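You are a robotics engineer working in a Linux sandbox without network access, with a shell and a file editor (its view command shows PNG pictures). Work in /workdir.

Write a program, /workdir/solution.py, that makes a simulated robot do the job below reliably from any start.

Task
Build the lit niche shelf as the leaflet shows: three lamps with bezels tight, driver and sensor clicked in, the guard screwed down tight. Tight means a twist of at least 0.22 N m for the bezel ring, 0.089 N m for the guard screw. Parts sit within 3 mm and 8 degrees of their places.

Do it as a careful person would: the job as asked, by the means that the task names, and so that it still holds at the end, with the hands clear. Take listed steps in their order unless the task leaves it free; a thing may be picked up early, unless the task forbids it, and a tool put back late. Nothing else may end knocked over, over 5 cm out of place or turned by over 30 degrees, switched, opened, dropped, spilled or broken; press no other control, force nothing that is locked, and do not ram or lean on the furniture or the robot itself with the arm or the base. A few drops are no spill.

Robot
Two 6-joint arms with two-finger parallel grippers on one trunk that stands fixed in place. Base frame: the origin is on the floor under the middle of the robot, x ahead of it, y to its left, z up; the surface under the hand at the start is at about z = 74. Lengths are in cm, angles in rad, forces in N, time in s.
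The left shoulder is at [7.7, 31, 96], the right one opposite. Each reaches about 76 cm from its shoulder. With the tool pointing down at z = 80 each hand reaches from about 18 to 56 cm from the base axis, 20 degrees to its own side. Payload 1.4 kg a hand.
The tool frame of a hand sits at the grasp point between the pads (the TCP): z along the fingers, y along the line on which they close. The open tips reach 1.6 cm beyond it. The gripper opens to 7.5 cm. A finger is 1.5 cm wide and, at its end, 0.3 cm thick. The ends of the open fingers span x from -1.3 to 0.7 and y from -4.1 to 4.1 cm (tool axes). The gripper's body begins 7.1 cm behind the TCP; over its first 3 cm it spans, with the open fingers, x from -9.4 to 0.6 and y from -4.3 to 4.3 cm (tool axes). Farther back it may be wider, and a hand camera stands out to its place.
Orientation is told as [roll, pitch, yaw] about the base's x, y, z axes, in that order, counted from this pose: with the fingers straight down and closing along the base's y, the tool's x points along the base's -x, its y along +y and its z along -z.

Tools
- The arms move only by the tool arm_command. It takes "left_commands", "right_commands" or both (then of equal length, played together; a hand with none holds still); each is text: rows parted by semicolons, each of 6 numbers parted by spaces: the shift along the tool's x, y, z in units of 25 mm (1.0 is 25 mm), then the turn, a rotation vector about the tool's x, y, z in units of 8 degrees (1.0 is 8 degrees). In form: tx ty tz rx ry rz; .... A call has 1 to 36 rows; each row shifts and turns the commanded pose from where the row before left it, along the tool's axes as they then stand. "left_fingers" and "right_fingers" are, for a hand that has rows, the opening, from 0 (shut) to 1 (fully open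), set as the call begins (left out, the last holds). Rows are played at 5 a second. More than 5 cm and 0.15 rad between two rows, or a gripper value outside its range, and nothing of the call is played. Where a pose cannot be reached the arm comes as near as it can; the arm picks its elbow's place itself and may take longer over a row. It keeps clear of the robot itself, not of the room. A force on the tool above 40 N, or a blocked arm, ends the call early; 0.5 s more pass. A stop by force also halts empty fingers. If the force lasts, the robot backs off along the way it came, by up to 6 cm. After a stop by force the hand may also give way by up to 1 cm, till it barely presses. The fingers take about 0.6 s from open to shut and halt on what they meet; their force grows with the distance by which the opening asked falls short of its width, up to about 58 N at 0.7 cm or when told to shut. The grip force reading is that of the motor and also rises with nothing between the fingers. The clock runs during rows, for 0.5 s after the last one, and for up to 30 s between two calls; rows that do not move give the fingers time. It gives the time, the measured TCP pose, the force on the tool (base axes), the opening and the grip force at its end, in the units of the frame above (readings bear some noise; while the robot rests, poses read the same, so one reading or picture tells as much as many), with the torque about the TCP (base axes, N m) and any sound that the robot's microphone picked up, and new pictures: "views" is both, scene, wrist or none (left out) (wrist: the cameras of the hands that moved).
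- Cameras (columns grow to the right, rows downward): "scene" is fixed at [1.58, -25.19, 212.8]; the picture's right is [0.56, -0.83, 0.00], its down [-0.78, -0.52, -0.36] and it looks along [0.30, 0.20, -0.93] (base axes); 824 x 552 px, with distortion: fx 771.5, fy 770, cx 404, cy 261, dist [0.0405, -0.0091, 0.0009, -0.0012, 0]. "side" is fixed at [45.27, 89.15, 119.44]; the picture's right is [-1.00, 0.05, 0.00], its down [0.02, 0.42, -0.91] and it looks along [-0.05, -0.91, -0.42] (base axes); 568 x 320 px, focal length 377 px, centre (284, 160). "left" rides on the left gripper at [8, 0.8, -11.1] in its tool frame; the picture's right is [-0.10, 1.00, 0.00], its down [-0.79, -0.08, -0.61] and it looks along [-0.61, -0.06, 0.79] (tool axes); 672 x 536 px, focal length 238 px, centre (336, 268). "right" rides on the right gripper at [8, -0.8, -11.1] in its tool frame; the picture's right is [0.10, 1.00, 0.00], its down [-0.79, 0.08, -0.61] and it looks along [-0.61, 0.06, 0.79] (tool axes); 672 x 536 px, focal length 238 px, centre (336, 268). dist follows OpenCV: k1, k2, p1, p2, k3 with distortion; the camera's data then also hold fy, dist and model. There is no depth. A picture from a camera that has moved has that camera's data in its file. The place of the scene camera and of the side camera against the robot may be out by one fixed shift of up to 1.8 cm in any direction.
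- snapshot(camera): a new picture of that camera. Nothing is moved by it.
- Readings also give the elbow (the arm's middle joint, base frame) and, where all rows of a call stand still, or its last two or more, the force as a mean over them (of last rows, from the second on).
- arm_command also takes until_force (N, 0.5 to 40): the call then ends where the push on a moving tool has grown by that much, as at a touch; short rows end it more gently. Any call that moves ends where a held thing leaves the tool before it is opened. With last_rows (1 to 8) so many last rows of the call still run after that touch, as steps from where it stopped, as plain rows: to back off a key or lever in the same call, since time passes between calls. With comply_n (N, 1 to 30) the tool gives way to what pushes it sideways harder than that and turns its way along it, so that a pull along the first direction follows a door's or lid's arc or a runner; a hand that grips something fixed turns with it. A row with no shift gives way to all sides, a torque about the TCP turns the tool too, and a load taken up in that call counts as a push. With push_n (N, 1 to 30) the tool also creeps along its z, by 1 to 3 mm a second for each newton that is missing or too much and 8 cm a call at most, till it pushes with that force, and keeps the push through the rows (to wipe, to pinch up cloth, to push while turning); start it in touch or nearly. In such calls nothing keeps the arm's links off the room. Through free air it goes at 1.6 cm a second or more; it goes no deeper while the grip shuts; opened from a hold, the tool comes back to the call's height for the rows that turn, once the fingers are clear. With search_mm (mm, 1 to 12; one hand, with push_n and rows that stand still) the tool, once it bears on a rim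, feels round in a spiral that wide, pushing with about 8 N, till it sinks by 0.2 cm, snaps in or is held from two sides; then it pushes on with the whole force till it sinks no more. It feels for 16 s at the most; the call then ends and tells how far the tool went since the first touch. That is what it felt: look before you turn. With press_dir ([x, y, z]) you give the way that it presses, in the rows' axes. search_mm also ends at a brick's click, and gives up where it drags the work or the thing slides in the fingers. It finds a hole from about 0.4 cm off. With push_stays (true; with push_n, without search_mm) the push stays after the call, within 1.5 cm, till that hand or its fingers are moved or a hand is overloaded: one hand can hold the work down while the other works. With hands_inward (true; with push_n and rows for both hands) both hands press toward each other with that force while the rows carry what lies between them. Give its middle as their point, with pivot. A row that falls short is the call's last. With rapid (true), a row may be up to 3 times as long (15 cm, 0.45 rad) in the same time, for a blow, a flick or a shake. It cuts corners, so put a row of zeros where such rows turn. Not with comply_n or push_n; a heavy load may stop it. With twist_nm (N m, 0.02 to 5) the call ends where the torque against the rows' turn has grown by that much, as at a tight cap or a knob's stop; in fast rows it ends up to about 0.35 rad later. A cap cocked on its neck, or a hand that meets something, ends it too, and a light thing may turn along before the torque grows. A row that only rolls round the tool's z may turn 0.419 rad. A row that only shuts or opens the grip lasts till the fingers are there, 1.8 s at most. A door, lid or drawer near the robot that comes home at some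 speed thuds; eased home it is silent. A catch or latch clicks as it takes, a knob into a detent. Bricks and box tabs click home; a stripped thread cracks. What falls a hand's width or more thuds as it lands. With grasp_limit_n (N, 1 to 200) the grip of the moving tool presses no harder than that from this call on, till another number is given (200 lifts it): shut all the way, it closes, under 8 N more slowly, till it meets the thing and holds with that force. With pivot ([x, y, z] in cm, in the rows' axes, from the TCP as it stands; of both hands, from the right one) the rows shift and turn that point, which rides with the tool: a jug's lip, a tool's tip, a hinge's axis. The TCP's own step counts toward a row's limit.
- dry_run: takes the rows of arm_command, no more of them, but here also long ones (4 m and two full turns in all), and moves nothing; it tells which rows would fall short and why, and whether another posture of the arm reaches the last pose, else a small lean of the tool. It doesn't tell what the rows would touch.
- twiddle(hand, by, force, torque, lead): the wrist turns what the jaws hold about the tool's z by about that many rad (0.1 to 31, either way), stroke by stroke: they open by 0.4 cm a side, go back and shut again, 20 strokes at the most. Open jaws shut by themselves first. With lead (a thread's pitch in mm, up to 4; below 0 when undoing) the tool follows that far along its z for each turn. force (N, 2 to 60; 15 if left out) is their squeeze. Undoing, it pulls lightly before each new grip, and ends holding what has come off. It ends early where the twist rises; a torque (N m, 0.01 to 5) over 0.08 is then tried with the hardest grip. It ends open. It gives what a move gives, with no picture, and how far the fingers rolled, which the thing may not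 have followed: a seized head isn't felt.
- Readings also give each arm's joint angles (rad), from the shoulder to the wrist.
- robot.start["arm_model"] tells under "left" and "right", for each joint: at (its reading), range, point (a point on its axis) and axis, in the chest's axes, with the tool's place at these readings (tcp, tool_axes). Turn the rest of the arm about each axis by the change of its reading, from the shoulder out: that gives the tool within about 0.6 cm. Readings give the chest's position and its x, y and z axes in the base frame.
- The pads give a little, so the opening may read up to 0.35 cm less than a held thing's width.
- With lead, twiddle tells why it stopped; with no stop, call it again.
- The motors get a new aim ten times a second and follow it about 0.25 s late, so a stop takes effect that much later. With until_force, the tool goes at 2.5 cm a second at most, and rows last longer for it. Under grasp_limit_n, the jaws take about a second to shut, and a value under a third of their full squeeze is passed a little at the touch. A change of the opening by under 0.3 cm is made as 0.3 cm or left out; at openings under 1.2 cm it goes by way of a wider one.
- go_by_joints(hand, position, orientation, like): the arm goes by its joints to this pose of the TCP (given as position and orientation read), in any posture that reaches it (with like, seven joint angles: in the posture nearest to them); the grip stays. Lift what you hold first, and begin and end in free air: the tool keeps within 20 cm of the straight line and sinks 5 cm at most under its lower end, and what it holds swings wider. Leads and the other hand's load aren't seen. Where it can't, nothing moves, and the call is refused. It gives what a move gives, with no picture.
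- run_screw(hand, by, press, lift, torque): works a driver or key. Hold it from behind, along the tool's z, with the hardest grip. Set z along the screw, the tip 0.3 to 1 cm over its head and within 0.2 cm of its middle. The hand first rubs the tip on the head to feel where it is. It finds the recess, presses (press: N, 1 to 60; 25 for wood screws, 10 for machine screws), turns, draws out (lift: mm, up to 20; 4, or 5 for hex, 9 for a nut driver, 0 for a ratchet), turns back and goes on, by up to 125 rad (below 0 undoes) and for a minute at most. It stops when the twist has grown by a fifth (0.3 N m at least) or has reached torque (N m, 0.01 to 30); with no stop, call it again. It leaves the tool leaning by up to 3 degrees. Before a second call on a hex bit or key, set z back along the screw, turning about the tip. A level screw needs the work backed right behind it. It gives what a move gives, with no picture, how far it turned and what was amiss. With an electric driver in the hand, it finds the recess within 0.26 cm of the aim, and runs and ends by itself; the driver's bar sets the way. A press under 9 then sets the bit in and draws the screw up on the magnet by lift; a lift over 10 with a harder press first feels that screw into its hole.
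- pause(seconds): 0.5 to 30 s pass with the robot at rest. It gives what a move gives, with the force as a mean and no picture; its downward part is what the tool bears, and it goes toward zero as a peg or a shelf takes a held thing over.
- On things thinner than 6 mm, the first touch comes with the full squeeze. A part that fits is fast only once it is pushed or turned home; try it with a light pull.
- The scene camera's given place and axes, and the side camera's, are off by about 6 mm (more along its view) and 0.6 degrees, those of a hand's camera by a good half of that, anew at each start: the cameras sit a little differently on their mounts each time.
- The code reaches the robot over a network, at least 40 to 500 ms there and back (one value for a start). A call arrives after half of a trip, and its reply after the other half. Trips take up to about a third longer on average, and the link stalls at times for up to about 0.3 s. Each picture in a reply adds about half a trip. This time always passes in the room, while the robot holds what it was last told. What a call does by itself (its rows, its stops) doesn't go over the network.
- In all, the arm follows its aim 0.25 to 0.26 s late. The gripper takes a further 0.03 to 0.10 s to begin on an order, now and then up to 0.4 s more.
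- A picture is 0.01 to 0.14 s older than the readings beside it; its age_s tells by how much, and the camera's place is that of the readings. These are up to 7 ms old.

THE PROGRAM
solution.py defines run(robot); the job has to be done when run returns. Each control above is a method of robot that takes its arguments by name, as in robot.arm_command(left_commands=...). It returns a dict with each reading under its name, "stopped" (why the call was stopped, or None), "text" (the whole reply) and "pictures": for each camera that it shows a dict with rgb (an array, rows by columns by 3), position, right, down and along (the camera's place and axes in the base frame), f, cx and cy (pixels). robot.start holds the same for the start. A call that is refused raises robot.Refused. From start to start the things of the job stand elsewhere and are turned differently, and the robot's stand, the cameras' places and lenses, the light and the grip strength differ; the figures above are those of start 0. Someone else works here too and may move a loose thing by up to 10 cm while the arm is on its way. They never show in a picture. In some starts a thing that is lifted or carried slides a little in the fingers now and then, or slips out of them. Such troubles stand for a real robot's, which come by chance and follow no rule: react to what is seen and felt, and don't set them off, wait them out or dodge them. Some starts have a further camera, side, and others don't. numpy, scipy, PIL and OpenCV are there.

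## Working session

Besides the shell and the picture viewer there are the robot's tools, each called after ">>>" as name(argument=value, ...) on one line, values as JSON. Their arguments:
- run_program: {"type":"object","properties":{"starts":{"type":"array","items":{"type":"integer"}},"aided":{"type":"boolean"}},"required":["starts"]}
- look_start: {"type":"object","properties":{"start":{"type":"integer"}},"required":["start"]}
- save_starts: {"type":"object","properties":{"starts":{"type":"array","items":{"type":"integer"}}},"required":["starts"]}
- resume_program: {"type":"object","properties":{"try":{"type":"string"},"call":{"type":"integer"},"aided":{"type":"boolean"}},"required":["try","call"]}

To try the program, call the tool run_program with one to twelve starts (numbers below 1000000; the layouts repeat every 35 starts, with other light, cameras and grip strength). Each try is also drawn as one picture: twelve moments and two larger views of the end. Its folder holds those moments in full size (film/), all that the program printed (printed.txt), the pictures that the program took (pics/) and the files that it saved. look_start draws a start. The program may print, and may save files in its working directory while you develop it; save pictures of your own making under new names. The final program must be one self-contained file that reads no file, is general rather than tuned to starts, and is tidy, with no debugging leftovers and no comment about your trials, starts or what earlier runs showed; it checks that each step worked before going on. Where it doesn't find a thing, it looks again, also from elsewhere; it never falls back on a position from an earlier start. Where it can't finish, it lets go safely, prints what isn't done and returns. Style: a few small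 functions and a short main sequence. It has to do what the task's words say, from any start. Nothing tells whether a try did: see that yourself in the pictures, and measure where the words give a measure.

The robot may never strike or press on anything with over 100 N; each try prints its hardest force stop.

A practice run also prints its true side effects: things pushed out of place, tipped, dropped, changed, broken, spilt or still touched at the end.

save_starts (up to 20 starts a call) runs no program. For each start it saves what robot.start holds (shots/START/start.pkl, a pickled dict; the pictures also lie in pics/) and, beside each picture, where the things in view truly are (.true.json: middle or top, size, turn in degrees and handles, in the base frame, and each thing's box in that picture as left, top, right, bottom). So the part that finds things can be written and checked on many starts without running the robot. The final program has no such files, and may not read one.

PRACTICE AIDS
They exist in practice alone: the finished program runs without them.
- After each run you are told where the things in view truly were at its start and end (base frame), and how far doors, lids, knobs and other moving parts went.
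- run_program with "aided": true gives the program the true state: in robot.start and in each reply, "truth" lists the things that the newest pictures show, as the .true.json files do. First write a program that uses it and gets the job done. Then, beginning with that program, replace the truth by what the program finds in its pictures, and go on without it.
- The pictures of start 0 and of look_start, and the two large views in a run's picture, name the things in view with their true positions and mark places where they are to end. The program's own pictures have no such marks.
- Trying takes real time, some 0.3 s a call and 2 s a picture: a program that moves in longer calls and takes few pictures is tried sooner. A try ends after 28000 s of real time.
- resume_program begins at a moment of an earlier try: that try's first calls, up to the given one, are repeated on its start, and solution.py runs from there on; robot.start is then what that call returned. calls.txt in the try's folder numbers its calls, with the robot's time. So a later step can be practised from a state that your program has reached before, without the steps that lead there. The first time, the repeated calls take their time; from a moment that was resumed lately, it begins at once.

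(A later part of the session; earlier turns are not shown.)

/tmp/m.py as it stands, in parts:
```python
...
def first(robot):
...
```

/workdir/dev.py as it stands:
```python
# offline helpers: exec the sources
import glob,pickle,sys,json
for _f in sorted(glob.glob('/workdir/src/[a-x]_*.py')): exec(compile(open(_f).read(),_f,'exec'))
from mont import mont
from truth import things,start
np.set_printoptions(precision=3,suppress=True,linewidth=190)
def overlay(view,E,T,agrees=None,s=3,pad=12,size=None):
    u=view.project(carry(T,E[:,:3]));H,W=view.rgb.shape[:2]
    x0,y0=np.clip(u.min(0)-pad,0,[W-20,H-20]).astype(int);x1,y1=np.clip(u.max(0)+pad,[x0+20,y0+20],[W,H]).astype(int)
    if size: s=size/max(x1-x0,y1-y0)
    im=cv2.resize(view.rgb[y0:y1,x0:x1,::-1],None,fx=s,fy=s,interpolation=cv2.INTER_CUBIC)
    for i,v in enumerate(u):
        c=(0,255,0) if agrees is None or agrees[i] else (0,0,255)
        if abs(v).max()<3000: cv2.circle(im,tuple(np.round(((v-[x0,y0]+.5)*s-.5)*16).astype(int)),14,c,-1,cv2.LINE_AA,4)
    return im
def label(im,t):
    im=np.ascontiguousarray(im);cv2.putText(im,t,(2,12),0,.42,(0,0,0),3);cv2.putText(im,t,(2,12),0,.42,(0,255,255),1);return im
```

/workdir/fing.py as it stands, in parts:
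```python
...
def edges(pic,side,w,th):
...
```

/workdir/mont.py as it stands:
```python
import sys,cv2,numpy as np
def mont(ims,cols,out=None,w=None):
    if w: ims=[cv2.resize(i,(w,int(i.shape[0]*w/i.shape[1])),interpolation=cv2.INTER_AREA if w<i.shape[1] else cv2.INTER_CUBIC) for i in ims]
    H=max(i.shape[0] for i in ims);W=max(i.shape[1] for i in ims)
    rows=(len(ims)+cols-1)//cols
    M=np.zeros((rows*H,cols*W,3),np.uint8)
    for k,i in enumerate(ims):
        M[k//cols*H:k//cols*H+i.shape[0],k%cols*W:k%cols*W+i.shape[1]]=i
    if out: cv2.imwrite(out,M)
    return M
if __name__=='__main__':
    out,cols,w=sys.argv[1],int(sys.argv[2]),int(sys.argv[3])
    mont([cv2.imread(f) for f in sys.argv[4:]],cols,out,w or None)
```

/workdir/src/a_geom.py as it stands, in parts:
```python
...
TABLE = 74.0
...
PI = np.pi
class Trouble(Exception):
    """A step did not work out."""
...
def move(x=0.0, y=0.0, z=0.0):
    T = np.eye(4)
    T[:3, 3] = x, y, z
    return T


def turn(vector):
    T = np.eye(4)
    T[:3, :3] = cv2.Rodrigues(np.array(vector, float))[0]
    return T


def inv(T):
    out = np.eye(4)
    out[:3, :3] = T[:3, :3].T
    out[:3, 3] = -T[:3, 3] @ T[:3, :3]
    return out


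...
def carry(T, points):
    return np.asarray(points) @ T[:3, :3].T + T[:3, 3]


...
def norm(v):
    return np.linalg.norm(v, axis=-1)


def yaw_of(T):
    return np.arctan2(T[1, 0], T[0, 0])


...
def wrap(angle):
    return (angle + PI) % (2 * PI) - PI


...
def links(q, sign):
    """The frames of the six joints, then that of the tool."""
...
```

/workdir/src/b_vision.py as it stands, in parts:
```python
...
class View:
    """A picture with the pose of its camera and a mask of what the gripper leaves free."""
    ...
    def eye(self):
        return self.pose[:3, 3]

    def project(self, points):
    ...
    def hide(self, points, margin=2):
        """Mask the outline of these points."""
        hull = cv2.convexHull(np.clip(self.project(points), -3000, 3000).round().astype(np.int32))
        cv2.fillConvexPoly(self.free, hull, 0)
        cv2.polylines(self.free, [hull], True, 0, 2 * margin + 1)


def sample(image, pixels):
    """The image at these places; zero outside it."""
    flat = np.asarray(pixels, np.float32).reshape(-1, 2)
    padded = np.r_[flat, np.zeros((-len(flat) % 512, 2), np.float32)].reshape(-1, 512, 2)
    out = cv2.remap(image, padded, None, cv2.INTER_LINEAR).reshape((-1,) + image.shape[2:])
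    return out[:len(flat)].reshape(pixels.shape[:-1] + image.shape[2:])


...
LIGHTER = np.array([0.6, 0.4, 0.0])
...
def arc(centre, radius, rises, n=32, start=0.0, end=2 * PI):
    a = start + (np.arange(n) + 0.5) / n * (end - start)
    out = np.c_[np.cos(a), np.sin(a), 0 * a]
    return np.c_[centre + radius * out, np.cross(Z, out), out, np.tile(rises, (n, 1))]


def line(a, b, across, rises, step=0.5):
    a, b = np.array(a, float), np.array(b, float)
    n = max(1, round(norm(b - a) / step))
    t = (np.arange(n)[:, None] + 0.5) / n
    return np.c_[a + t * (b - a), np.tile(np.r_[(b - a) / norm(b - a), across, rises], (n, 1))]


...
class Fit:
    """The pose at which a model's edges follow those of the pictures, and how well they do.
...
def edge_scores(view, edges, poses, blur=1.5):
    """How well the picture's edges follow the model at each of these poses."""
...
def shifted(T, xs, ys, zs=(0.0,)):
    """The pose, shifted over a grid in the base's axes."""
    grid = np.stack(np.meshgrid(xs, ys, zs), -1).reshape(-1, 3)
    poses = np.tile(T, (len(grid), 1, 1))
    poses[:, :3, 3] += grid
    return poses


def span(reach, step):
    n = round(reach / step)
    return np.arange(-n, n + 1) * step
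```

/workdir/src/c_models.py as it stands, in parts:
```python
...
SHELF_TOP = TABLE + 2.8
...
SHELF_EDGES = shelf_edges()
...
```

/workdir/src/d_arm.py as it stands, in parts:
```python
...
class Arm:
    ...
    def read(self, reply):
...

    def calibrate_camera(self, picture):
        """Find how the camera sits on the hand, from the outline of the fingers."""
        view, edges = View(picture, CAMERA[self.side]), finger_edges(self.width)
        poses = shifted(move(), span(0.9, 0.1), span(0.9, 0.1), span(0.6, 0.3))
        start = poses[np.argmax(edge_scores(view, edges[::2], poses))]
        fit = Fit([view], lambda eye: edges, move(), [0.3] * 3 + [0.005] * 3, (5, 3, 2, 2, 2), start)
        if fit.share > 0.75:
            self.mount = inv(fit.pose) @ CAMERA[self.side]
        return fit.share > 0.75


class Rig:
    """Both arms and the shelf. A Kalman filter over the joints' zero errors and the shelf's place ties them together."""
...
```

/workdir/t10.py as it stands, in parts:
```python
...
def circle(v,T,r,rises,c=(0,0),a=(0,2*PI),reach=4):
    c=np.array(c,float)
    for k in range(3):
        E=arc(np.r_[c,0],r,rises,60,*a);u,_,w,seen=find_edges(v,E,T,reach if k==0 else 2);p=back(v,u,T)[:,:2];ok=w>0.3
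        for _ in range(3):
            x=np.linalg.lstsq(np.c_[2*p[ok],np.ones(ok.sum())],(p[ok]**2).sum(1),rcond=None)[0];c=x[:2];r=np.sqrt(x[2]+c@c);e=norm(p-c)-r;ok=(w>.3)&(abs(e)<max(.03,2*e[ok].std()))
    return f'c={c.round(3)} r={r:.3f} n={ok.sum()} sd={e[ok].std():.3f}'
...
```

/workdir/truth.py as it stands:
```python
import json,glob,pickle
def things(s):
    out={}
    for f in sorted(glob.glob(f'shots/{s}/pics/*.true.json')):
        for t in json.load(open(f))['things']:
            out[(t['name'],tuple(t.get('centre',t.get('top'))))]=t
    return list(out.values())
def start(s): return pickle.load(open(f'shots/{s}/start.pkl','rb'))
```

```bash
cd /workdir && cat > src/e_scene.py <<'E'
# ---------------------------------------------------------------- the table as the scene camera shows it

CELL = 0.25
GRID = np.stack(np.meshgrid(np.arange(8, 86, CELL), np.arange(-68, 68, CELL), indexing="ij"), -1)
TRAY, TRAY_TOP = (12.85, 14.65), TABLE + 0.9


def level(z, points=GRID):
    return np.concatenate([points, np.full(points.shape[:-1] + (1,), z)], -1)


def cells(points):
    """Column and row of the grid for these points."""
    return (points[..., 1::-1] - GRID[0, 0, ::-1]) / CELL


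def gap(T, half, points=GRID):
    """How far these points lie, seen from above, outside a rectangle round the pose."""
    c, s = np.cos(yaw_of(T)), np.sin(yaw_of(T))
    return norm(np.maximum(abs((points[..., :2] - T[:2, 3]) @ [[c, -s], [s, c]]) - half, 0))


def tone(rgb, wood):
    """Lightness, blueness and greenness over those of the table's wood."""
    r, g, b = np.moveaxis(np.log((rgb + 8) / (wood + 8)), -1, 0)
    return np.stack([g, b - r, g - (r + b) / 2], -1).astype(np.float32)


def likeness(tones, colour):
    return np.exp(-(((tones[..., :2] - colour[:2]) / colour[2:]) ** 2).sum(-1)).astype(np.float32)


def peaks(scores, apart, least, most):
    """Row and column of the highest places that lie this many cells apart, best first."""
    scores, found = scores.copy(), []
    while len(found) < most and scores.max() > least:
        found.append(np.unravel_index(np.argmax(scores), scores.shape))
        cv2.circle(scores, (int(found[-1][1]), int(found[-1][0])), int(apart), 0, -1)
    return found


def on_level(view, point, z):
    """Where the line of sight through this point meets a height."""
    return view.eye + (point - view.eye) * (z - view.eye[2]) / (point[2] - view.eye[2])


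class Scene:
    """One picture of the scene camera, laid flat over the table."""
    LEVEL = 76.6

    def __init__(self, picture, arms, shift=np.zeros(3)):
        self.view = view = View(picture)
        view.pose[:3, 3] += shift
        for arm in arms:
            for points in arm.outline():
                view.hide(points)
        pixels = view.project(level(self.LEVEL))
        rgb, self.free = sample(view.image, pixels), sample(view.free, pixels) > 0.9
        self.wood = np.median(rgb[self.free & (gap(move(52), (17, 50)) == 0)], 0)
        self.tones = tone(rgb, self.wood)

    def spots(self, kind, most):
        """Poses where the colours are those of this kind of thing, with their scores, best first."""
        size = max(kind.half) + kind.radius + 2
        local = np.stack(np.meshgrid(span(size, CELL), span(size, CELL), indexing="ij"), -1)
        yaws = np.arange(0, PI, 0.08) if any(kind.half) else [0.0]
        maps = [(likeness(self.tones, colour) * self.free, inner, outer) for colour, inner, outer in kind.looks]
        scores = np.ones((len(yaws),) + self.free.shape, np.float32)
        for score, yaw in zip(scores, yaws):
            distance = gap(turn(yaw * Z), kind.half, local)
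            for like, inner, outer in maps:
                zone = ((distance >= inner) & (distance <= outer)).astype(np.float32)
                score *= np.maximum(cv2.filter2D(like, -1, zone / zone.sum()), 0)
        best = scores.max(0) ** (1 / len(maps))
        return [(best[at], move(*GRID[at], self.LEVEL) @ turn(yaws[np.argmax(scores[:, at[0], at[1]])] * Z))
                for at in peaks(best, (1.5 * kind.radius + 1.2 * max(kind.half)) / CELL, 0.15, most)]

    def search(self, edges, poses, blur, spread):
        """The best fit of a flat model near the best of these poses."""
        scores = np.concatenate([edge_scores(self.view, edges, some, blur) for some in np.array_split(poses, 20)])
        best = poses[np.argmax(scores)]
        return Fit([self.view], lambda eye: edges, best, [spread, spread, 0.01, 1e-4, 1e-4, 0.03], (3, 2, 2))

    def shelf(self):
        for _, T in self.spots(SHELF, 1):
            T[2, 3] = SHELF_TOP
            poses = [shifted(T @ turn((a + b) * Z), span(1.5, 0.3), span(1.5, 0.3)) for a in (0, PI) for b in span(0.08, 0.04)]
            fit = self.search(SHELF_EDGES[::2], np.concatenate(poses), 1.5, 1.0)
            trace("scene shelf", fit.share)
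            if fit.share > 0.4:
                return fit.pose
        raise Trouble("the shelf is not in sight")

    def trays(self):
        """The two trays, found by the thin shadow along their edges."""
        lightness = tone(sample(self.view.image, self.view.project(level(TRAY_TOP))), self.wood)[..., 0]
        found = {}
        for yaw in span(0.14, 0.0175):
            spin = cv2.getRotationMatrix2D(cells(np.array([45.0, 0])).tolist(), np.degrees(yaw), 1)
            turned = cv2.warpAffine(lightness, spin, lightness.shape[::-1])
            n, m = round(TRAY[1] / CELL), round(TRAY[0] / CELL)
            score = 0
            for axis, along, off in ((0, (2 * m, 1), n), (1, (1, 2 * n), m)):
                groove = np.minimum(np.roll(turned, 2, axis), np.roll(turned, -2, axis)) - turned
                lined = cv2.blur(np.clip(groove, -0.02, 0.06), along)
                score = score + np.roll(lined, off, axis) + np.roll(lined, -off, axis)
            for sign in (-1, 1):
                at = np.unravel_index(np.argmax(score - (gap(move(45, 32 * sign), (16, 12)) > 0)), score.shape)
                pose = move(45) @ turn(-yaw * Z) @ move(GRID[at][0] - 45, GRID[at][1], TRAY_TOP)
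                found[sign] = max(found.get(sign, (-1, None)), (score[at], pose), key=lambda each: each[0])
        trace("trays", [s for s, _ in found.values()])
        return [pose for _, pose in found.values()]

    def table_edge(self, trays):
        """A pose on the table's near edge, with x pointing over the table."""
        near = np.mean([T[0, 3] for T in trays]) - TRAY[1]
        poses = [shifted(move(near - 8, 0, TABLE) @ turn(a * Z), span(6, 0.2), [0]) for a in span(0.1, 0.01)]
        return self.search(line(-55 * Y, 55 * Y, X, LIGHTER, 1.0), np.concatenate(poses), 2.0, 1.0).pose
E
cat >> src/c_models.py <<'E'


# Colours as lightness and blueness over the table's wood, then how far each may be off.
BLACK, METAL, GREY = (-1.0, 0.33, 0.45, 0.17), (0.0, 0.31, 0.45, 0.12), (-0.25, 0.37, 0.25, 0.12)
WHITE, CREAM, YELLOW = (0.36, 0.3, 0.22, 0.12), (0.36, 0.15, 0.16, 0.07), (0.2, -0.85, 0.3, 0.6)
WOOD, SHADED, ORANGE = (-0.1, 0.0, 0.3, 0.2), (-0.5, 0.05, 0.6, 0.15), (-0.15, -0.22, 0.4, 0.14)


@dataclass(eq=False)
class Kind:
    """A kind of part. Seen from above it is a rectangle of half sides `half`, grown by `radius`."""
    name: str
    radius: float
    height: float
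    looks: list           # colour, and the distances from the rectangle between which it shows
    edges: object = None
    half: tuple = (0, 0)


SHELF = Kind("shelf", 0.5, 2.8, [(ORANGE, 0, 0.3)], half=(14.5, 8))
HOUSING = Kind("lamp housing", 2.9, 2.6, [(BLACK, 0, 1.4), (METAL, 2.2, 2.6)], housing_edges)
MODULE = Kind("light module", 2.1, 2.4, [(YELLOW, 0, 0.6), (WHITE, 1.2, 1.8)], module_edges)
DIFFUSER = Kind("diffuser", 2.45, 1.2, [(CREAM, 0, 2.2)], diffuser_edges)
BEZEL = Kind("bezel ring", 2.85, 2.3, [(BLACK, 2.1, 2.7), (SHADED, 0, 1.0), (SHADED, 3.6, 4.0)], bezel_edges)
SENSOR = Kind("touch sensor", 1.1, 2.2, [(METAL, 0, 1.0), (WHITE, 0.5, 1.0), (SHADED, 1.7, 2.2)], sensor_edges)
DRIVER = Kind("plug-in driver", 0.3, 3.2, [(WHITE, 0, 0.2)], driver_edges, (5.2, 1.5))
GUARD = Kind("driver guard", 0.3, 1.3, [(GREY, 0, 0.2)], guard_edges, (5.55, 1.85))
E
sed -i '1i from dataclasses import dataclass\n' src/a_geom.py
python3 - <<'E'
s=open('/workdir/src/d_arm.py').read()
s=s.replace('''    def calibrate_camera(''','''    def outline(self):
        """Sets of points whose hulls cover the arm."""
        frames, cube = links(self.joints, self.sign), shifted(move(), *[(-4.5, 4.5)] * 3)[:, :3, 3]
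        limbs = [np.r_[frames[a][:3, 3] + cube, frames[b][:3, 3] + cube] for a, b in ((0, 2), (2, 3), (3, 5))]
        return limbs + [carry(self.pose, [[x, y, z] for x, z in ((1, 2), (-10, -6), (11, -10), (0, -18)) for y in (-5.5, 5.5)])]

    def calibrate_camera(''')
open('/workdir/src/d_arm.py','w').write(s)
s=open('/workdir/dev.py').read()
s+='''
LOG=[]
def trace(*a): LOG.append(a)
class Fake:
    def __init__(self,s): self.start=start(s)
'''
open('/workdir/dev.py','w').write(s)
E
cat > t17.py <<'E'
from dev import *
import time,collections
R=collections.defaultdict(lambda:([],[],[]));ims=[]
for s in range(37):
    rob=Fake(s);rig=Rig(rob);sc=Scene(rob.start['pictures']['scene'],rig.arms);ts=things(s);t0=time.time();LOG.clear()
    sh=[t for t in ts if t['name']=='niche shelf'][0]
    try: S=sc.shelf();off=S[:2,3]-sh['centre'][:2];e=np.degrees(wrap(yaw_of(S)-np.radians(sh['yaw'])))
    except Trouble: off=np.zeros(2);e=999
    tr=sc.trays();E=sc.table_edge(tr);t1=time.time()
    for K in (HOUSING,MODULE,DIFFUSER,BEZEL,SENSOR,DRIVER,GUARD):
        sp=sc.spots(K,6);true=[np.array(t['centre'][:2])+off for t in ts if t['name']==K.name]
        for p in true:
            if sample(sc.free.astype(np.float32),cells(p+arc([0,0,0],K.radius+max(K.half),LIGHTER)[:,:2])).min()<.9: continue
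            m=[a for a,T in sp if norm(T[:2,3]-p)<2];R[K.name][0].append((round(float(m[0]),2) if m else 0,s))
        R[K.name][1].extend((round(float(a),2),s,*T[:2,3].round().tolist()) for a,T in sp if min(norm(T[:2,3]-p) for p in true)>2)
    print(s,off.round(1),round(e,1),[np.round(l[1],2).tolist() for l in LOG],'trays',[np.r_[T[:2,3],np.degrees(yaw_of(T))].round(1).tolist() for T in tr],'edge',np.r_[E[0,3],np.degrees(yaw_of(E))].round(1),round(t1-t0,1),round(time.time()-t1,1))
for k,(a,b,_) in R.items(): print(k,len(a),'low',sorted(a)[:5],'median',np.median([x[0] for x in a]),'\n   false',sorted(b)[::-1][:5])
E
python3 t17.py
```

```text
0 [0. 0.] 999 [0.18, [0.03999999910593033, 0.10000000149011612]] trays [[46.1, -31.8, -2.0], [46.2, 30.8, 0.0]] edge [24.9 -0.2] 1.0 0.8
1 [ 0.4 -1.6] 0.2 [0.85, [0.05999999865889549, 0.09000000357627869]] trays [[36.5, -27.5, 0.0], [36.2, 34.2, 0.0]] edge [15.4  0.1] 0.8 0.8
2 [ 0.5 -0.3] -0.4 [0.89, [0.07000000029802322, 0.09000000357627869]] trays [[41.5, -26.0, 0.0], [41.5, 34.5, 0.0]] edge [20.6 -0.2] 0.9 0.9
3 [ 0.1 -0.7] -0.3 [0.86, [0.03999999910593033, 0.10000000149011612]] trays [[56.3, -31.3, 1.0], [36.0, 31.0, 0.0]] edge [19.2  4.8] 0.8 0.9
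4 [ 0.3 -1. ] -0.2 [0.86, [0.07999999821186066, 0.07999999821186066]] trays [[47.4, -22.8, -1.0], [46.8, 43.0, -2.0]] edge [25.  -0.1] 0.9 0.9
5 [ 1.8 -1.1] -0.7 [0.84, [0.03999999910593033, 0.10000000149011612]] trays [[63.1, -26.0, 8.0], [51.9, 30.1, 4.0]] edge [31.8 -0.4] 0.8 1.0
6 [-0.1 -0.6] -0.0 [0.92, [0.05000000074505806, 0.07999999821186066]] trays [[50.9, -21.7, 1.0], [50.1, 41.2, 4.0]] edge [29.7  0.2] 0.8 0.8
7 [ 1.9 -2. ] -1.2 [0.67, [0.10000000149011612, 0.07000000029802322]] trays [[47.2, -23.2, 0.0], [47.2, 37.3, 2.0]] edge [26.5 -0.8] 0.8 0.9
8 [0.1 0.8] -0.1 [0.88, [0.029999999329447746, 0.10999999940395355]] trays [[56.8, -29.6, 2.0], [46.0, 31.5, 0.0]] edge [25.1  0.1] 1.1 1.0
9 [-0.7  0.5] -0.1 [0.92, [0.07000000029802322, 0.07000000029802322]] trays [[45.5, -20.2, 0.0], [45.7, 42.7, -1.0]] edge [24.5 -0.3] 0.9 0.9
10 [ 1.8 -0.2] -0.7 [0.89, [0.019999999552965164, 0.09000000357627869]] trays [[36.5, -26.2, -7.0], [48.0, 35.5, 0.0]] edge [26.8 -0.5] 1.1 1.0
11 [ 1.1 -0.1] -0.1 [0.84, [0.03999999910593033, 0.05000000074505806]] trays [[51.9, -31.0, -2.0], [52.0, 30.1, 1.0]] edge [30.8  0.5] 1.0 1.0
12 [0. 0.] 999 [0.16, [0.029999999329447746, 0.10000000149011612]] trays [[37.3, -21.2, -2.0], [49.5, 40.5, 0.0]] edge [20.6 -0.2] 0.9 0.9
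13 [0. 0.] 999 [0.13, [0.05000000074505806, 0.09000000357627869]] trays [[29.5, -38.8, 0.0], [40.1, 36.2, 1.0]] edge [14.9  0.6] 0.9 1.1
14 [0. 0.] 999 [0.17, [0.03999999910593033, 0.09000000357627869]] trays [[58.2, -22.2, 0.0], [40.2, 35.8, 0.0]] edge [19.5  0.2] 1.1 0.9
15 [-0.6 -0.8] 0.1 [0.77, [0.10000000149011612, 0.09000000357627869]] trays [[45.2, -31.5, 0.0], [45.4, 32.0, -2.0]] edge [24.1  0.2] 1.1 0.8
16 [-1.2 -0.3] -0.4 [0.9, [0.07999999821186066, 0.05999999865889549]] trays [[35.0, -26.2, 0.0], [35.0, 38.0, 0.0]] edge [13.9 -0.4] 0.8 0.8
17 [1.  0.5] -0.1 [0.89, [0.09000000357627869, 0.07000000029802322]] trays [[47.0, -25.2, 0.0], [47.0, 36.2, 0.0]] edge [25.9 -0.1] 0.9 1.0
18 [ 0.2 -0.4] -0.0 [0.73, [0.07999999821186066, 0.07999999821186066]] trays [[36.2, -36.5, 0.0], [36.1, 25.3, 1.0]] edge [15.1 -0. ] 0.8 0.9
19 [ 1.1 -1.1] -0.2 [0.8, [0.07999999821186066, 0.10999999940395355]] trays [[51.7, -32.1, -1.0], [51.8, 28.8, 0.0]] edge [30.9 -0.3] 0.8 1.0
20 [-0.7 -0.6] 0.3 [0.89, [0.07000000029802322, 0.11999999731779099]] trays [[45.0, -21.5, 0.0], [45.2, 40.2, 0.0]] edge [24.1  0. ] 0.8 0.8
21 [-1.8 -0.9] 0.3 [0.84, [0.10999999940395355, 0.09000000357627869]] trays [[44.0, -22.0, 0.0], [44.0, 39.8, 0.0]] edge [22.9 -0.1] 0.8 0.8
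22 [ 0.  -0.7] -0.3 [0.91, [0.09000000357627869, 0.07000000029802322]] trays [[50.5, -31.8, 0.0], [51.2, 31.0, 0.0]] edge [29.8 -0.7] 0.8 1.0
23 [0. 0.] 999 [0.17, [0.09000000357627869, 0.05999999865889549]] trays [[41.2, -30.2, 0.0], [40.5, 32.0, 0.0]] edge [19.6  0.3] 1.1 1.1
24 [-1.9 -0.4] 0.0 [0.94, [0.07999999821186066, 0.10000000149011612]] trays [[49.0, -21.2, 0.0], [49.2, 41.0, 0.0]] edge [28.1 -0.3] 1.1 1.1
25 [0. 0.] 999 [0.16, [0.05000000074505806, 0.09000000357627869]] trays [[48.0, -31.0, 1.0], [47.4, 31.5, 1.0]] edge [26.8  0.5] 0.9 0.8
26 [-0.1  0.8] 1.1 [0.87, [0.029999999329447746, 0.07000000029802322]] trays [[57.1, -25.3, 2.0], [45.4, 36.3, 1.0]] edge [24.9  0.6] 0.8 0.8
27 [-0.7 -1.2] -0.3 [0.91, [0.10000000149011612, 0.10999999940395355]] trays [[45.2, -22.2, 0.0], [45.2, 39.5, 0.0]] edge [24.2  0.1] 0.8 0.9
28 [-0.9  1.3] 1.4 [0.75, [0.07999999821186066, 0.07000000029802322]] trays [[45.7, -25.7, 1.0], [46.1, 37.3, 6.0]] edge [24.1  1. ] 0.8 0.8
29 [-1.1  1.3] 0.2 [0.61, [0.019999999552965164, 0.03999999910593033]] trays [[41.0, -24.3, -3.0], [48.5, 32.6, -4.0]] edge [18.4  0.3] 0.8 0.8
30 [0.2 0.1] 0.8 [0.94, [0.03999999910593033, 0.09000000357627869]] trays [[58.7, -21.6, 5.0], [40.3, 24.4, 5.0]] edge [20.4  0.3] 0.9 1.1
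31 [0. 0.] 999 [0.19, [0.09000000357627869, 0.05000000074505806]] trays [[46.0, -25.8, 0.0], [46.2, 36.2, 0.0]] edge [25.  -0.6] 1.1 1.2
32 [0.4 0.3] 0.3 [0.89, [0.03999999910593033, 0.11999999731779099]] trays [[41.6, -25.1, -2.0], [41.2, 36.0, 0.0]] edge [20.6  0.1] 1.1 1.1
33 [-1.8 -0.4] 0.1 [0.88, [0.029999999329447746, 0.07999999821186066]] trays [[42.5, -39.0, 0.0], [49.2, 30.2, 0.0]] edge [28.3 -0. ] 0.9 0.8
34 [ 0.4 -0.2] 0.5 [0.71, [0.03999999910593033, 0.07000000029802322]] trays [[51.1, -31.4, 1.0], [50.8, 31.2, 0.0]] edge [29.8  0.4] 0.8 0.9
35 [0. 0.] 999 [0.19, [0.03999999910593033, 0.07000000029802322]] trays [[45.9, -31.3, -2.0], [46.0, 31.5, 0.0]] edge [24.8 -0.3] 0.9 0.9
36 [-0.1 -0.3] -0.6 [0.92, [0.05999999865889549, 0.019999999552965164]] trays [[35.8, -26.5, 0.0], [29.5, 35.2, 0.0]] edge [14.9 -0.4] 0.9 0.9
lamp housing 93 low [(0, 12), (0, 12), (0, 12), (0.38, 14), (0.38, 20)] median 0.82 
   false [(0.8, 12, 40.0, 41.0), (0.71, 12, 40.0, 32.0), (0.54, 16, 76.0, -16.0), (0.44, 2, 84.0, 26.0), (0.42, 5, 12.0, 45.0)]
light module 104 low [(0, 25), (0, 25), (0, 35), (0.18, 13), (0.19, 31)] median 0.81 
   false [(0.84, 25, 49.0, 22.0), (0.79, 25, 51.0, 38.0), (0.78, 35, 48.0, 41.0), (0.43, 28, 43.0, -23.0), (0.43, 5, 51.0, -30.0)]
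diffuser 107 low [(0, 15), (0, 36), (0, 36), (0.47, 14), (0.49, 34)] median 0.91 
   false [(0.83, 36, 62.0, 25.0), (0.78, 15, 52.0, -63.0), (0.7, 19, 56.0, -64.0), (0.64, 36, 52.0, 44.0), (0.64, 15, 54.0, -60.0)]
bezel ring 82 low [(0, 4), (0, 15), (0, 15), (0, 16), (0, 16)] median 0.75 
   false [(0.61, 24, 15.0, 41.0), (0.6, 7, 18.0, 44.0), (0.59, 4, 17.0, 42.0), (0.58, 35, 17.0, 31.0), (0.58, 35, 17.0, 27.0)]
touch sensor 34 low [(0, 5), (0, 6), (0, 11), (0, 12), (0, 14)] median 0.0 
   false [(0.67, 32, 39.0, -16.0), (0.66, 29, 38.0, -9.0), (0.65, 32, 41.0, -16.0), (0.65, 20, 42.0, -12.0), (0.65, 13, 39.0, -20.0)]
plug-in driver 27 low [(0, 15), (0, 16), (0.66, 19), (0.69, 36), (0.74, 22)] median 0.83 
   false [(0.79, 15, 42.0, -28.0), (0.75, 26, 86.0, -16.0), (0.71, 16, 31.0, -22.0), (0.7, 15, 86.0, -1.0), (0.69, 17, 85.0, -5.0)]
driver guard 31 low [(0.43, 16), (0.52, 36), (0.63, 15), (0.8, 19), (0.82, 5)] median 0.87 
   false [(0.61, 30, 46.0, -36.0), (0.58, 35, 51.0, -32.0), (0.43, 4, 52.0, -27.0), (0.42, 34, 56.0, -35.0), (0.42, 33, 54.0, -35.0)]
```

```bash
cd /workdir && python3 - <<'E'
s=open('src/e_scene.py').read()
s=s.replace('''        self.wood = np.median(rgb[self.free & (gap(move(52), (17, 50)) == 0)], 0)
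''','''        warm = self.free & (gap(move(52), (17, 55)) == 0) & (abs(rgb[..., 2] / (rgb[..., 0] + 1) - 0.68) < 0.14)
        self.wood = np.median(rgb[warm & (rgb[..., 1] > np.percentile(rgb[warm, 1], 25))], 0)
''')
s=s.replace('''                score *= np.maximum(cv2.filter2D(like, -1, zone / zone.sum()), 0)
''','''                seen = cv2.filter2D(self.free.astype(np.float32), -1, zone / zone.sum())
                score *= np.maximum(cv2.filter2D(like, -1, zone / zone.sum()), 0) / np.maximum(seen, 0.7)
''')
a=s.index('    def trays(self)')
s=s[:a]+'''    def table_edge(self):
        """A pose on the table's near edge, with x pointing over the table."""
        poses = np.concatenate([shifted(move(25, 0, TABLE) @ turn(a * Z), span(14, 0.4), [0]) for a in span(0.12, 0.015)])
        strips = [np.c_[np.full(56, x), span(55, 2)[:56], np.zeros(56)] for x in (-2, -0.6, 0.6, 2)]
        pixels = self.view.project(np.einsum("pij,snj->spni", poses[:, :3, :3], strips) + poses[:, None, :3, 3])
        wooden = likeness(tone(sample(self.view.image, pixels), self.wood), TABLE_WOOD)
        rise = (wooden[2:].mean(0) - wooden[:2].mean(0)) * (sample(self.view.free, pixels).min(0) > 0.9)
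        return poses[np.argmax(rise.sum(1))]

    def trays(self, edge):
        """The two trays, found by the step or the thin shadow along their edges."""
        lightness = tone(sample(self.view.image, self.view.project(level(TRAY_TOP))), self.wood)[..., 0]
        places = {sign: gap(edge @ move(TRAY[1] + 7, 32 * sign), (4, 14)) == 0 for sign in (-1, 1)}
        found = {}
        for yaw in span(0.14, 0.0175):
            spin = cv2.getRotationMatrix2D(cells(np.array([45.0, 0])).tolist(), np.degrees(yaw), 1)
            turned, score = cv2.warpAffine(lightness, spin, lightness.shape[::-1]), 0
            n, m = round(TRAY[1] / CELL), round(TRAY[0] / CELL)
            for axis, along, off in ((0, (2 * m, 1), n), (1, (1, 2 * n), m)):
                for way in (-1, 1):
                    inside, outside = np.roll(turned, 2 * way, axis), np.roll(turned, -2 * way, axis)
                    line_like = np.clip(np.minimum(inside, outside) - turned, -0.02, 0.06)
                    step_like = np.clip(outside - inside, -0.02, 0.1)
                    score = score + np.roll(cv2.blur(line_like + 0.3 * step_like, along), -way * off, axis)
            score = cv2.warpAffine(score, cv2.invertAffineTransform(spin), score.shape[::-1])
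            for sign, place in places.items():
                at = np.unravel_index(np.argmax(score + place), score.shape)
                pose = move(*GRID[at], TRAY_TOP) @ turn(-yaw * Z)
                found[sign] = max(found.get(sign, (-1, None)), (score[at], pose), key=lambda each: each[0])
        trace("trays", [s for s, _ in found.values()])
        return [pose for _, pose in found.values()]
'''
open('src/e_scene.py','w').write(s)
s=open('src/c_models.py').read()
s=s.replace("WOOD, SHADED, ORANGE = (-0.1, 0.0, 0.3, 0.2), (-0.5, 0.05, 0.6, 0.15),","TABLE_WOOD, SHADED, ORANGE = (-0.05, 0.0, 0.22, 0.12), (-0.4, 0.02, 0.6, 0.17),")
s=s.replace("[(METAL, 0, 1.0), (WHITE, 0.5, 1.0), (SHADED, 1.7, 2.2)]","[(SENSOR_TOP, 0, 0.9), (SHADED, 1.6, 2.1), (SHADED, 1.6, 2.1)]")
s=s.replace("TABLE_WOOD, SHADED","SENSOR_TOP = (0.3, 0.4, 0.35, 0.3)\nTABLE_WOOD, SHADED")
open('src/c_models.py','w').write(s)
s=open('t17.py').read()
s=s.replace("tr=sc.trays();E=sc.table_edge(tr)","E=sc.table_edge();tr=sc.trays(E)").replace("off=np.zeros(2);e=999","off=None;e=999")
s=s.replace("    for K in (HOUS","    if off is None: print(s,'no shelf');continue\n    for K in (HOUS")
s=s.replace("if min(norm(T[:2,3]-p) for p in true)>2)","if min(norm(T[:2,3]-p) for p in true)>2 and carry(inv(E),T[:3,3])[0]>0)")
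a=s.index("    print(s,off.round");b=s.index("for k,(a,b,_)")
s=s[:a]+"    print(s,round(e,1),round(LOG[0][1],2),'trays',[np.r_[carry(inv(E),T[:3,3])[:2],np.degrees(yaw_of(T))].round().astype(int).tolist() for T in tr],'edge',np.r_[E[0,3],np.degrees(yaw_of(E))].round(1),end=' | ' if s%2 else '\\n')\n"+s[b:]
open('t17.py','w').write(s)
E
python3 t17.py
```

```text
0 no shelf
1 0.2 0.85 trays [[21, -28, 0], [21, 35, 0]] edge [15.4  0. ] | 2 -0.4 0.89 trays [[21, -26, 0], [21, 35, 0]] edge [20.6  0. ]
3 -0.3 0.86 trays [[21, -32, 0], [21, 31, 0]] edge [15.  0.] | 4 -0.2 0.85 trays [[22, -23, 0], [21, 43, -2]] edge [25.4  0. ]
5 -0.7 0.83 trays [[21, -32, 0], [20, 30, 4]] edge [31.8  0. ] | 6 -0.0 0.92 trays [[21, -22, 0], [20, 41, 4]] edge [29.8  0. ]
7 -1.2 0.68 trays [[21, -23, 0], [20, 33, 8]] edge [26.2 -0.9] | 8 -0.1 0.88 trays [[21, -30, 0], [21, 32, 0]] edge [25.  0.]
9 -0.1 0.92 trays [[21, -20, 0], [21, 43, 0]] edge [24.6  0. ] | 10 -0.7 0.89 trays [[21, -27, -5], [20, 36, 0]] edge [27.  -0.9]
11 -0.1 0.83 trays [[21, -31, -2], [21, 30, 1]] edge [30.6  0. ] | 12 0.1 0.89 trays [[20, -20, -2], [21, 40, 0]] edge [28.6  0. ]
13 no shelf
14 -0.3 0.43 trays [[21, -26, 0], [21, 36, 0]] edge [19.4  0. ]
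15 0.1 0.76 trays [[21, -32, 0], [21, 32, -2]] edge [23.8  0. ] | 16 -0.4 0.89 trays [[21, -26, 0], [20, 38, 0]] edge [14.2 -0.9]
17 -0.1 0.89 trays [[21, -25, 0], [21, 36, 0]] edge [26.2  0. ] | 18 -0.0 0.73 trays [[21, -36, 0], [21, 25, 1]] edge [15.  0.]
19 -0.2 0.82 trays [[21, -32, 0], [21, 29, 0]] edge [31.  0.] | 20 0.3 0.89 trays [[20, -22, 0], [21, 31, 0]] edge [24.6  0. ]
21 0.3 0.84 trays [[21, -22, 0], [21, 40, 0]] edge [23.  0.] | 22 -0.3 0.91 trays [[21, -31, 0], [20, 31, 0]] edge [30.2 -0.9]
23 no shelf
24 0.0 0.94 trays [[21, -21, 0], [21, 41, 0]] edge [28.2  0. ]
25 no shelf
26 1.1 0.87 trays [[21, -26, 1], [21, 36, 0]] edge [25.   0.9]
27 -0.3 0.92 trays [[21, -22, 0], [21, 40, 0]] edge [24.2  0. ] | 28 1.4 0.75 trays [[21, -26, 1], [25, 37, 6]] edge [24.2  1.7]
29 0.2 0.62 trays [[23, -18, -4], [25, 33, -4]] edge [18.2  0. ] | 30 0.8 0.95 trays [[21, -30, 0], [20, 24, 4]] edge [20.2  0. ]
31 no shelf
32 0.3 0.89 trays [[21, -25, 0], [20, 37, 0]] edge [21.  0.]
33 0.1 0.88 trays [[21, -31, 0], [21, 30, 0]] edge [28.2  0. ] | 34 0.5 0.71 trays [[21, -31, 0], [21, 31, 0]] edge [29.8  0. ]
35 -0.5 0.72 trays [[21, -31, -2], [21, 31, 0]] edge [25.  0.] | 36 -0.6 0.92 trays [[20, -26, 0], [24, 36, 1]] edge [16.6 -2.6]
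lamp housing 79 low [(0, 14), (0.35, 3), (0.35, 20), (0.36, 15), (0.37, 1)] median 0.83 
   false [(0.78, 14, 31.0, 28.0), (0.67, 28, 36.0, 47.0), (0.51, 16, 76.0, -16.0), (0.44, 16, 76.0, -20.0), (0.42, 10, 61.0, -22.0)]
light module 90 low [(0, 14), (0, 14), (0, 14), (0.17, 36), (0.19, 8)] median 0.72 
   false [(0.68, 14, 40.0, 22.0), (0.57, 14, 46.0, 39.0), (0.43, 5, 51.0, -30.0), (0.41, 22, 49.0, -31.0), (0.4, 19, 50.0, -32.0)]
diffuser 94 low [(0, 10), (0, 14), (0, 14), (0, 14), (0, 36)] median 0.795 
   false [(0.64, 36, 62.0, 25.0), (0.47, 36, 52.0, 44.0), (0.47, 14, 54.0, 27.0), (0.45, 10, 42.0, -58.0), (0.44, 10, 52.0, -60.0)]
bezel ring 71 low [(0, 4), (0, 14), (0, 15), (0, 15), (0, 15)] median 0.7 
   false [(0.75, 14, 30.0, -40.0), (0.72, 14, 30.0, -26.0), (0.57, 34, 42.0, -27.0), (0.56, 18, 25.0, -33.0), (0.56, 6, 42.0, -18.0)]
touch sensor 29 low [(0, 10), (0, 14), (0, 16), (0, 36), (0.57, 17)] median 0.72 
   false [(0.78, 14, 44.0, -36.0), (0.72, 35, 46.0, -30.0), (0.64, 21, 40.0, -22.0), (0.64, 8, 49.0, 45.0), (0.63, 34, 48.0, -22.0)]
plug-in driver 24 low [(0, 15), (0, 16), (0.57, 36), (0.69, 32), (0.7, 21)] median 0.82 
   false [(0.84, 15, 42.0, -29.0), (0.7, 14, 39.0, -19.0), (0.61, 16, 31.0, -22.0), (0.58, 10, 86.0, 10.0), (0.57, 26, 86.0, -16.0)]
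driver guard 27 low [(0.36, 16), (0.42, 36), (0.67, 10), (0.71, 28), (0.72, 29)] median 0.83 
   false [(0.71, 14, 46.0, -23.0), (0.48, 10, 54.0, -18.0), (0.42, 34, 56.0, -22.0), (0.42, 34, 56.0, -36.0), (0.42, 14, 46.0, -16.0)]
```

```bash
cd /workdir; ls; ls src; wc -l src/*.py
```

```text
b.sh
base0.py
build.py
cal1.pkl
cal1.py
cal2.py
crop.py
debug.py
dev.py
edge0.py
fing.py
fing2.py
kin0.py
kv.py
mont.py
o.sh
pics
runs
shots
solution.py
src
start0
stiff.py
t1.py
t10.py
t11.py
t12.py
t13.py
t14.py
t15.py
t16.py
t17.py
t2.py
t3.py
t4.py
t5.py
t6.py
t7.py
t8.py
t9.py
truth.py
v
vis0.py
x1.py
x10.py
x2.py
x3.py
x4.py
x5.py
x6.py
x7.py
x8.py
x9.py
x9base.py
xcommon.py
a_geom.py
b_vision.py
c_models.py
d_arm.py
e_scene.py
  122 src/a_geom.py
  198 src/b_vision.py
  121 src/c_models.py
  219 src/d_arm.py
  126 src/e_scene.py
  786 total
```

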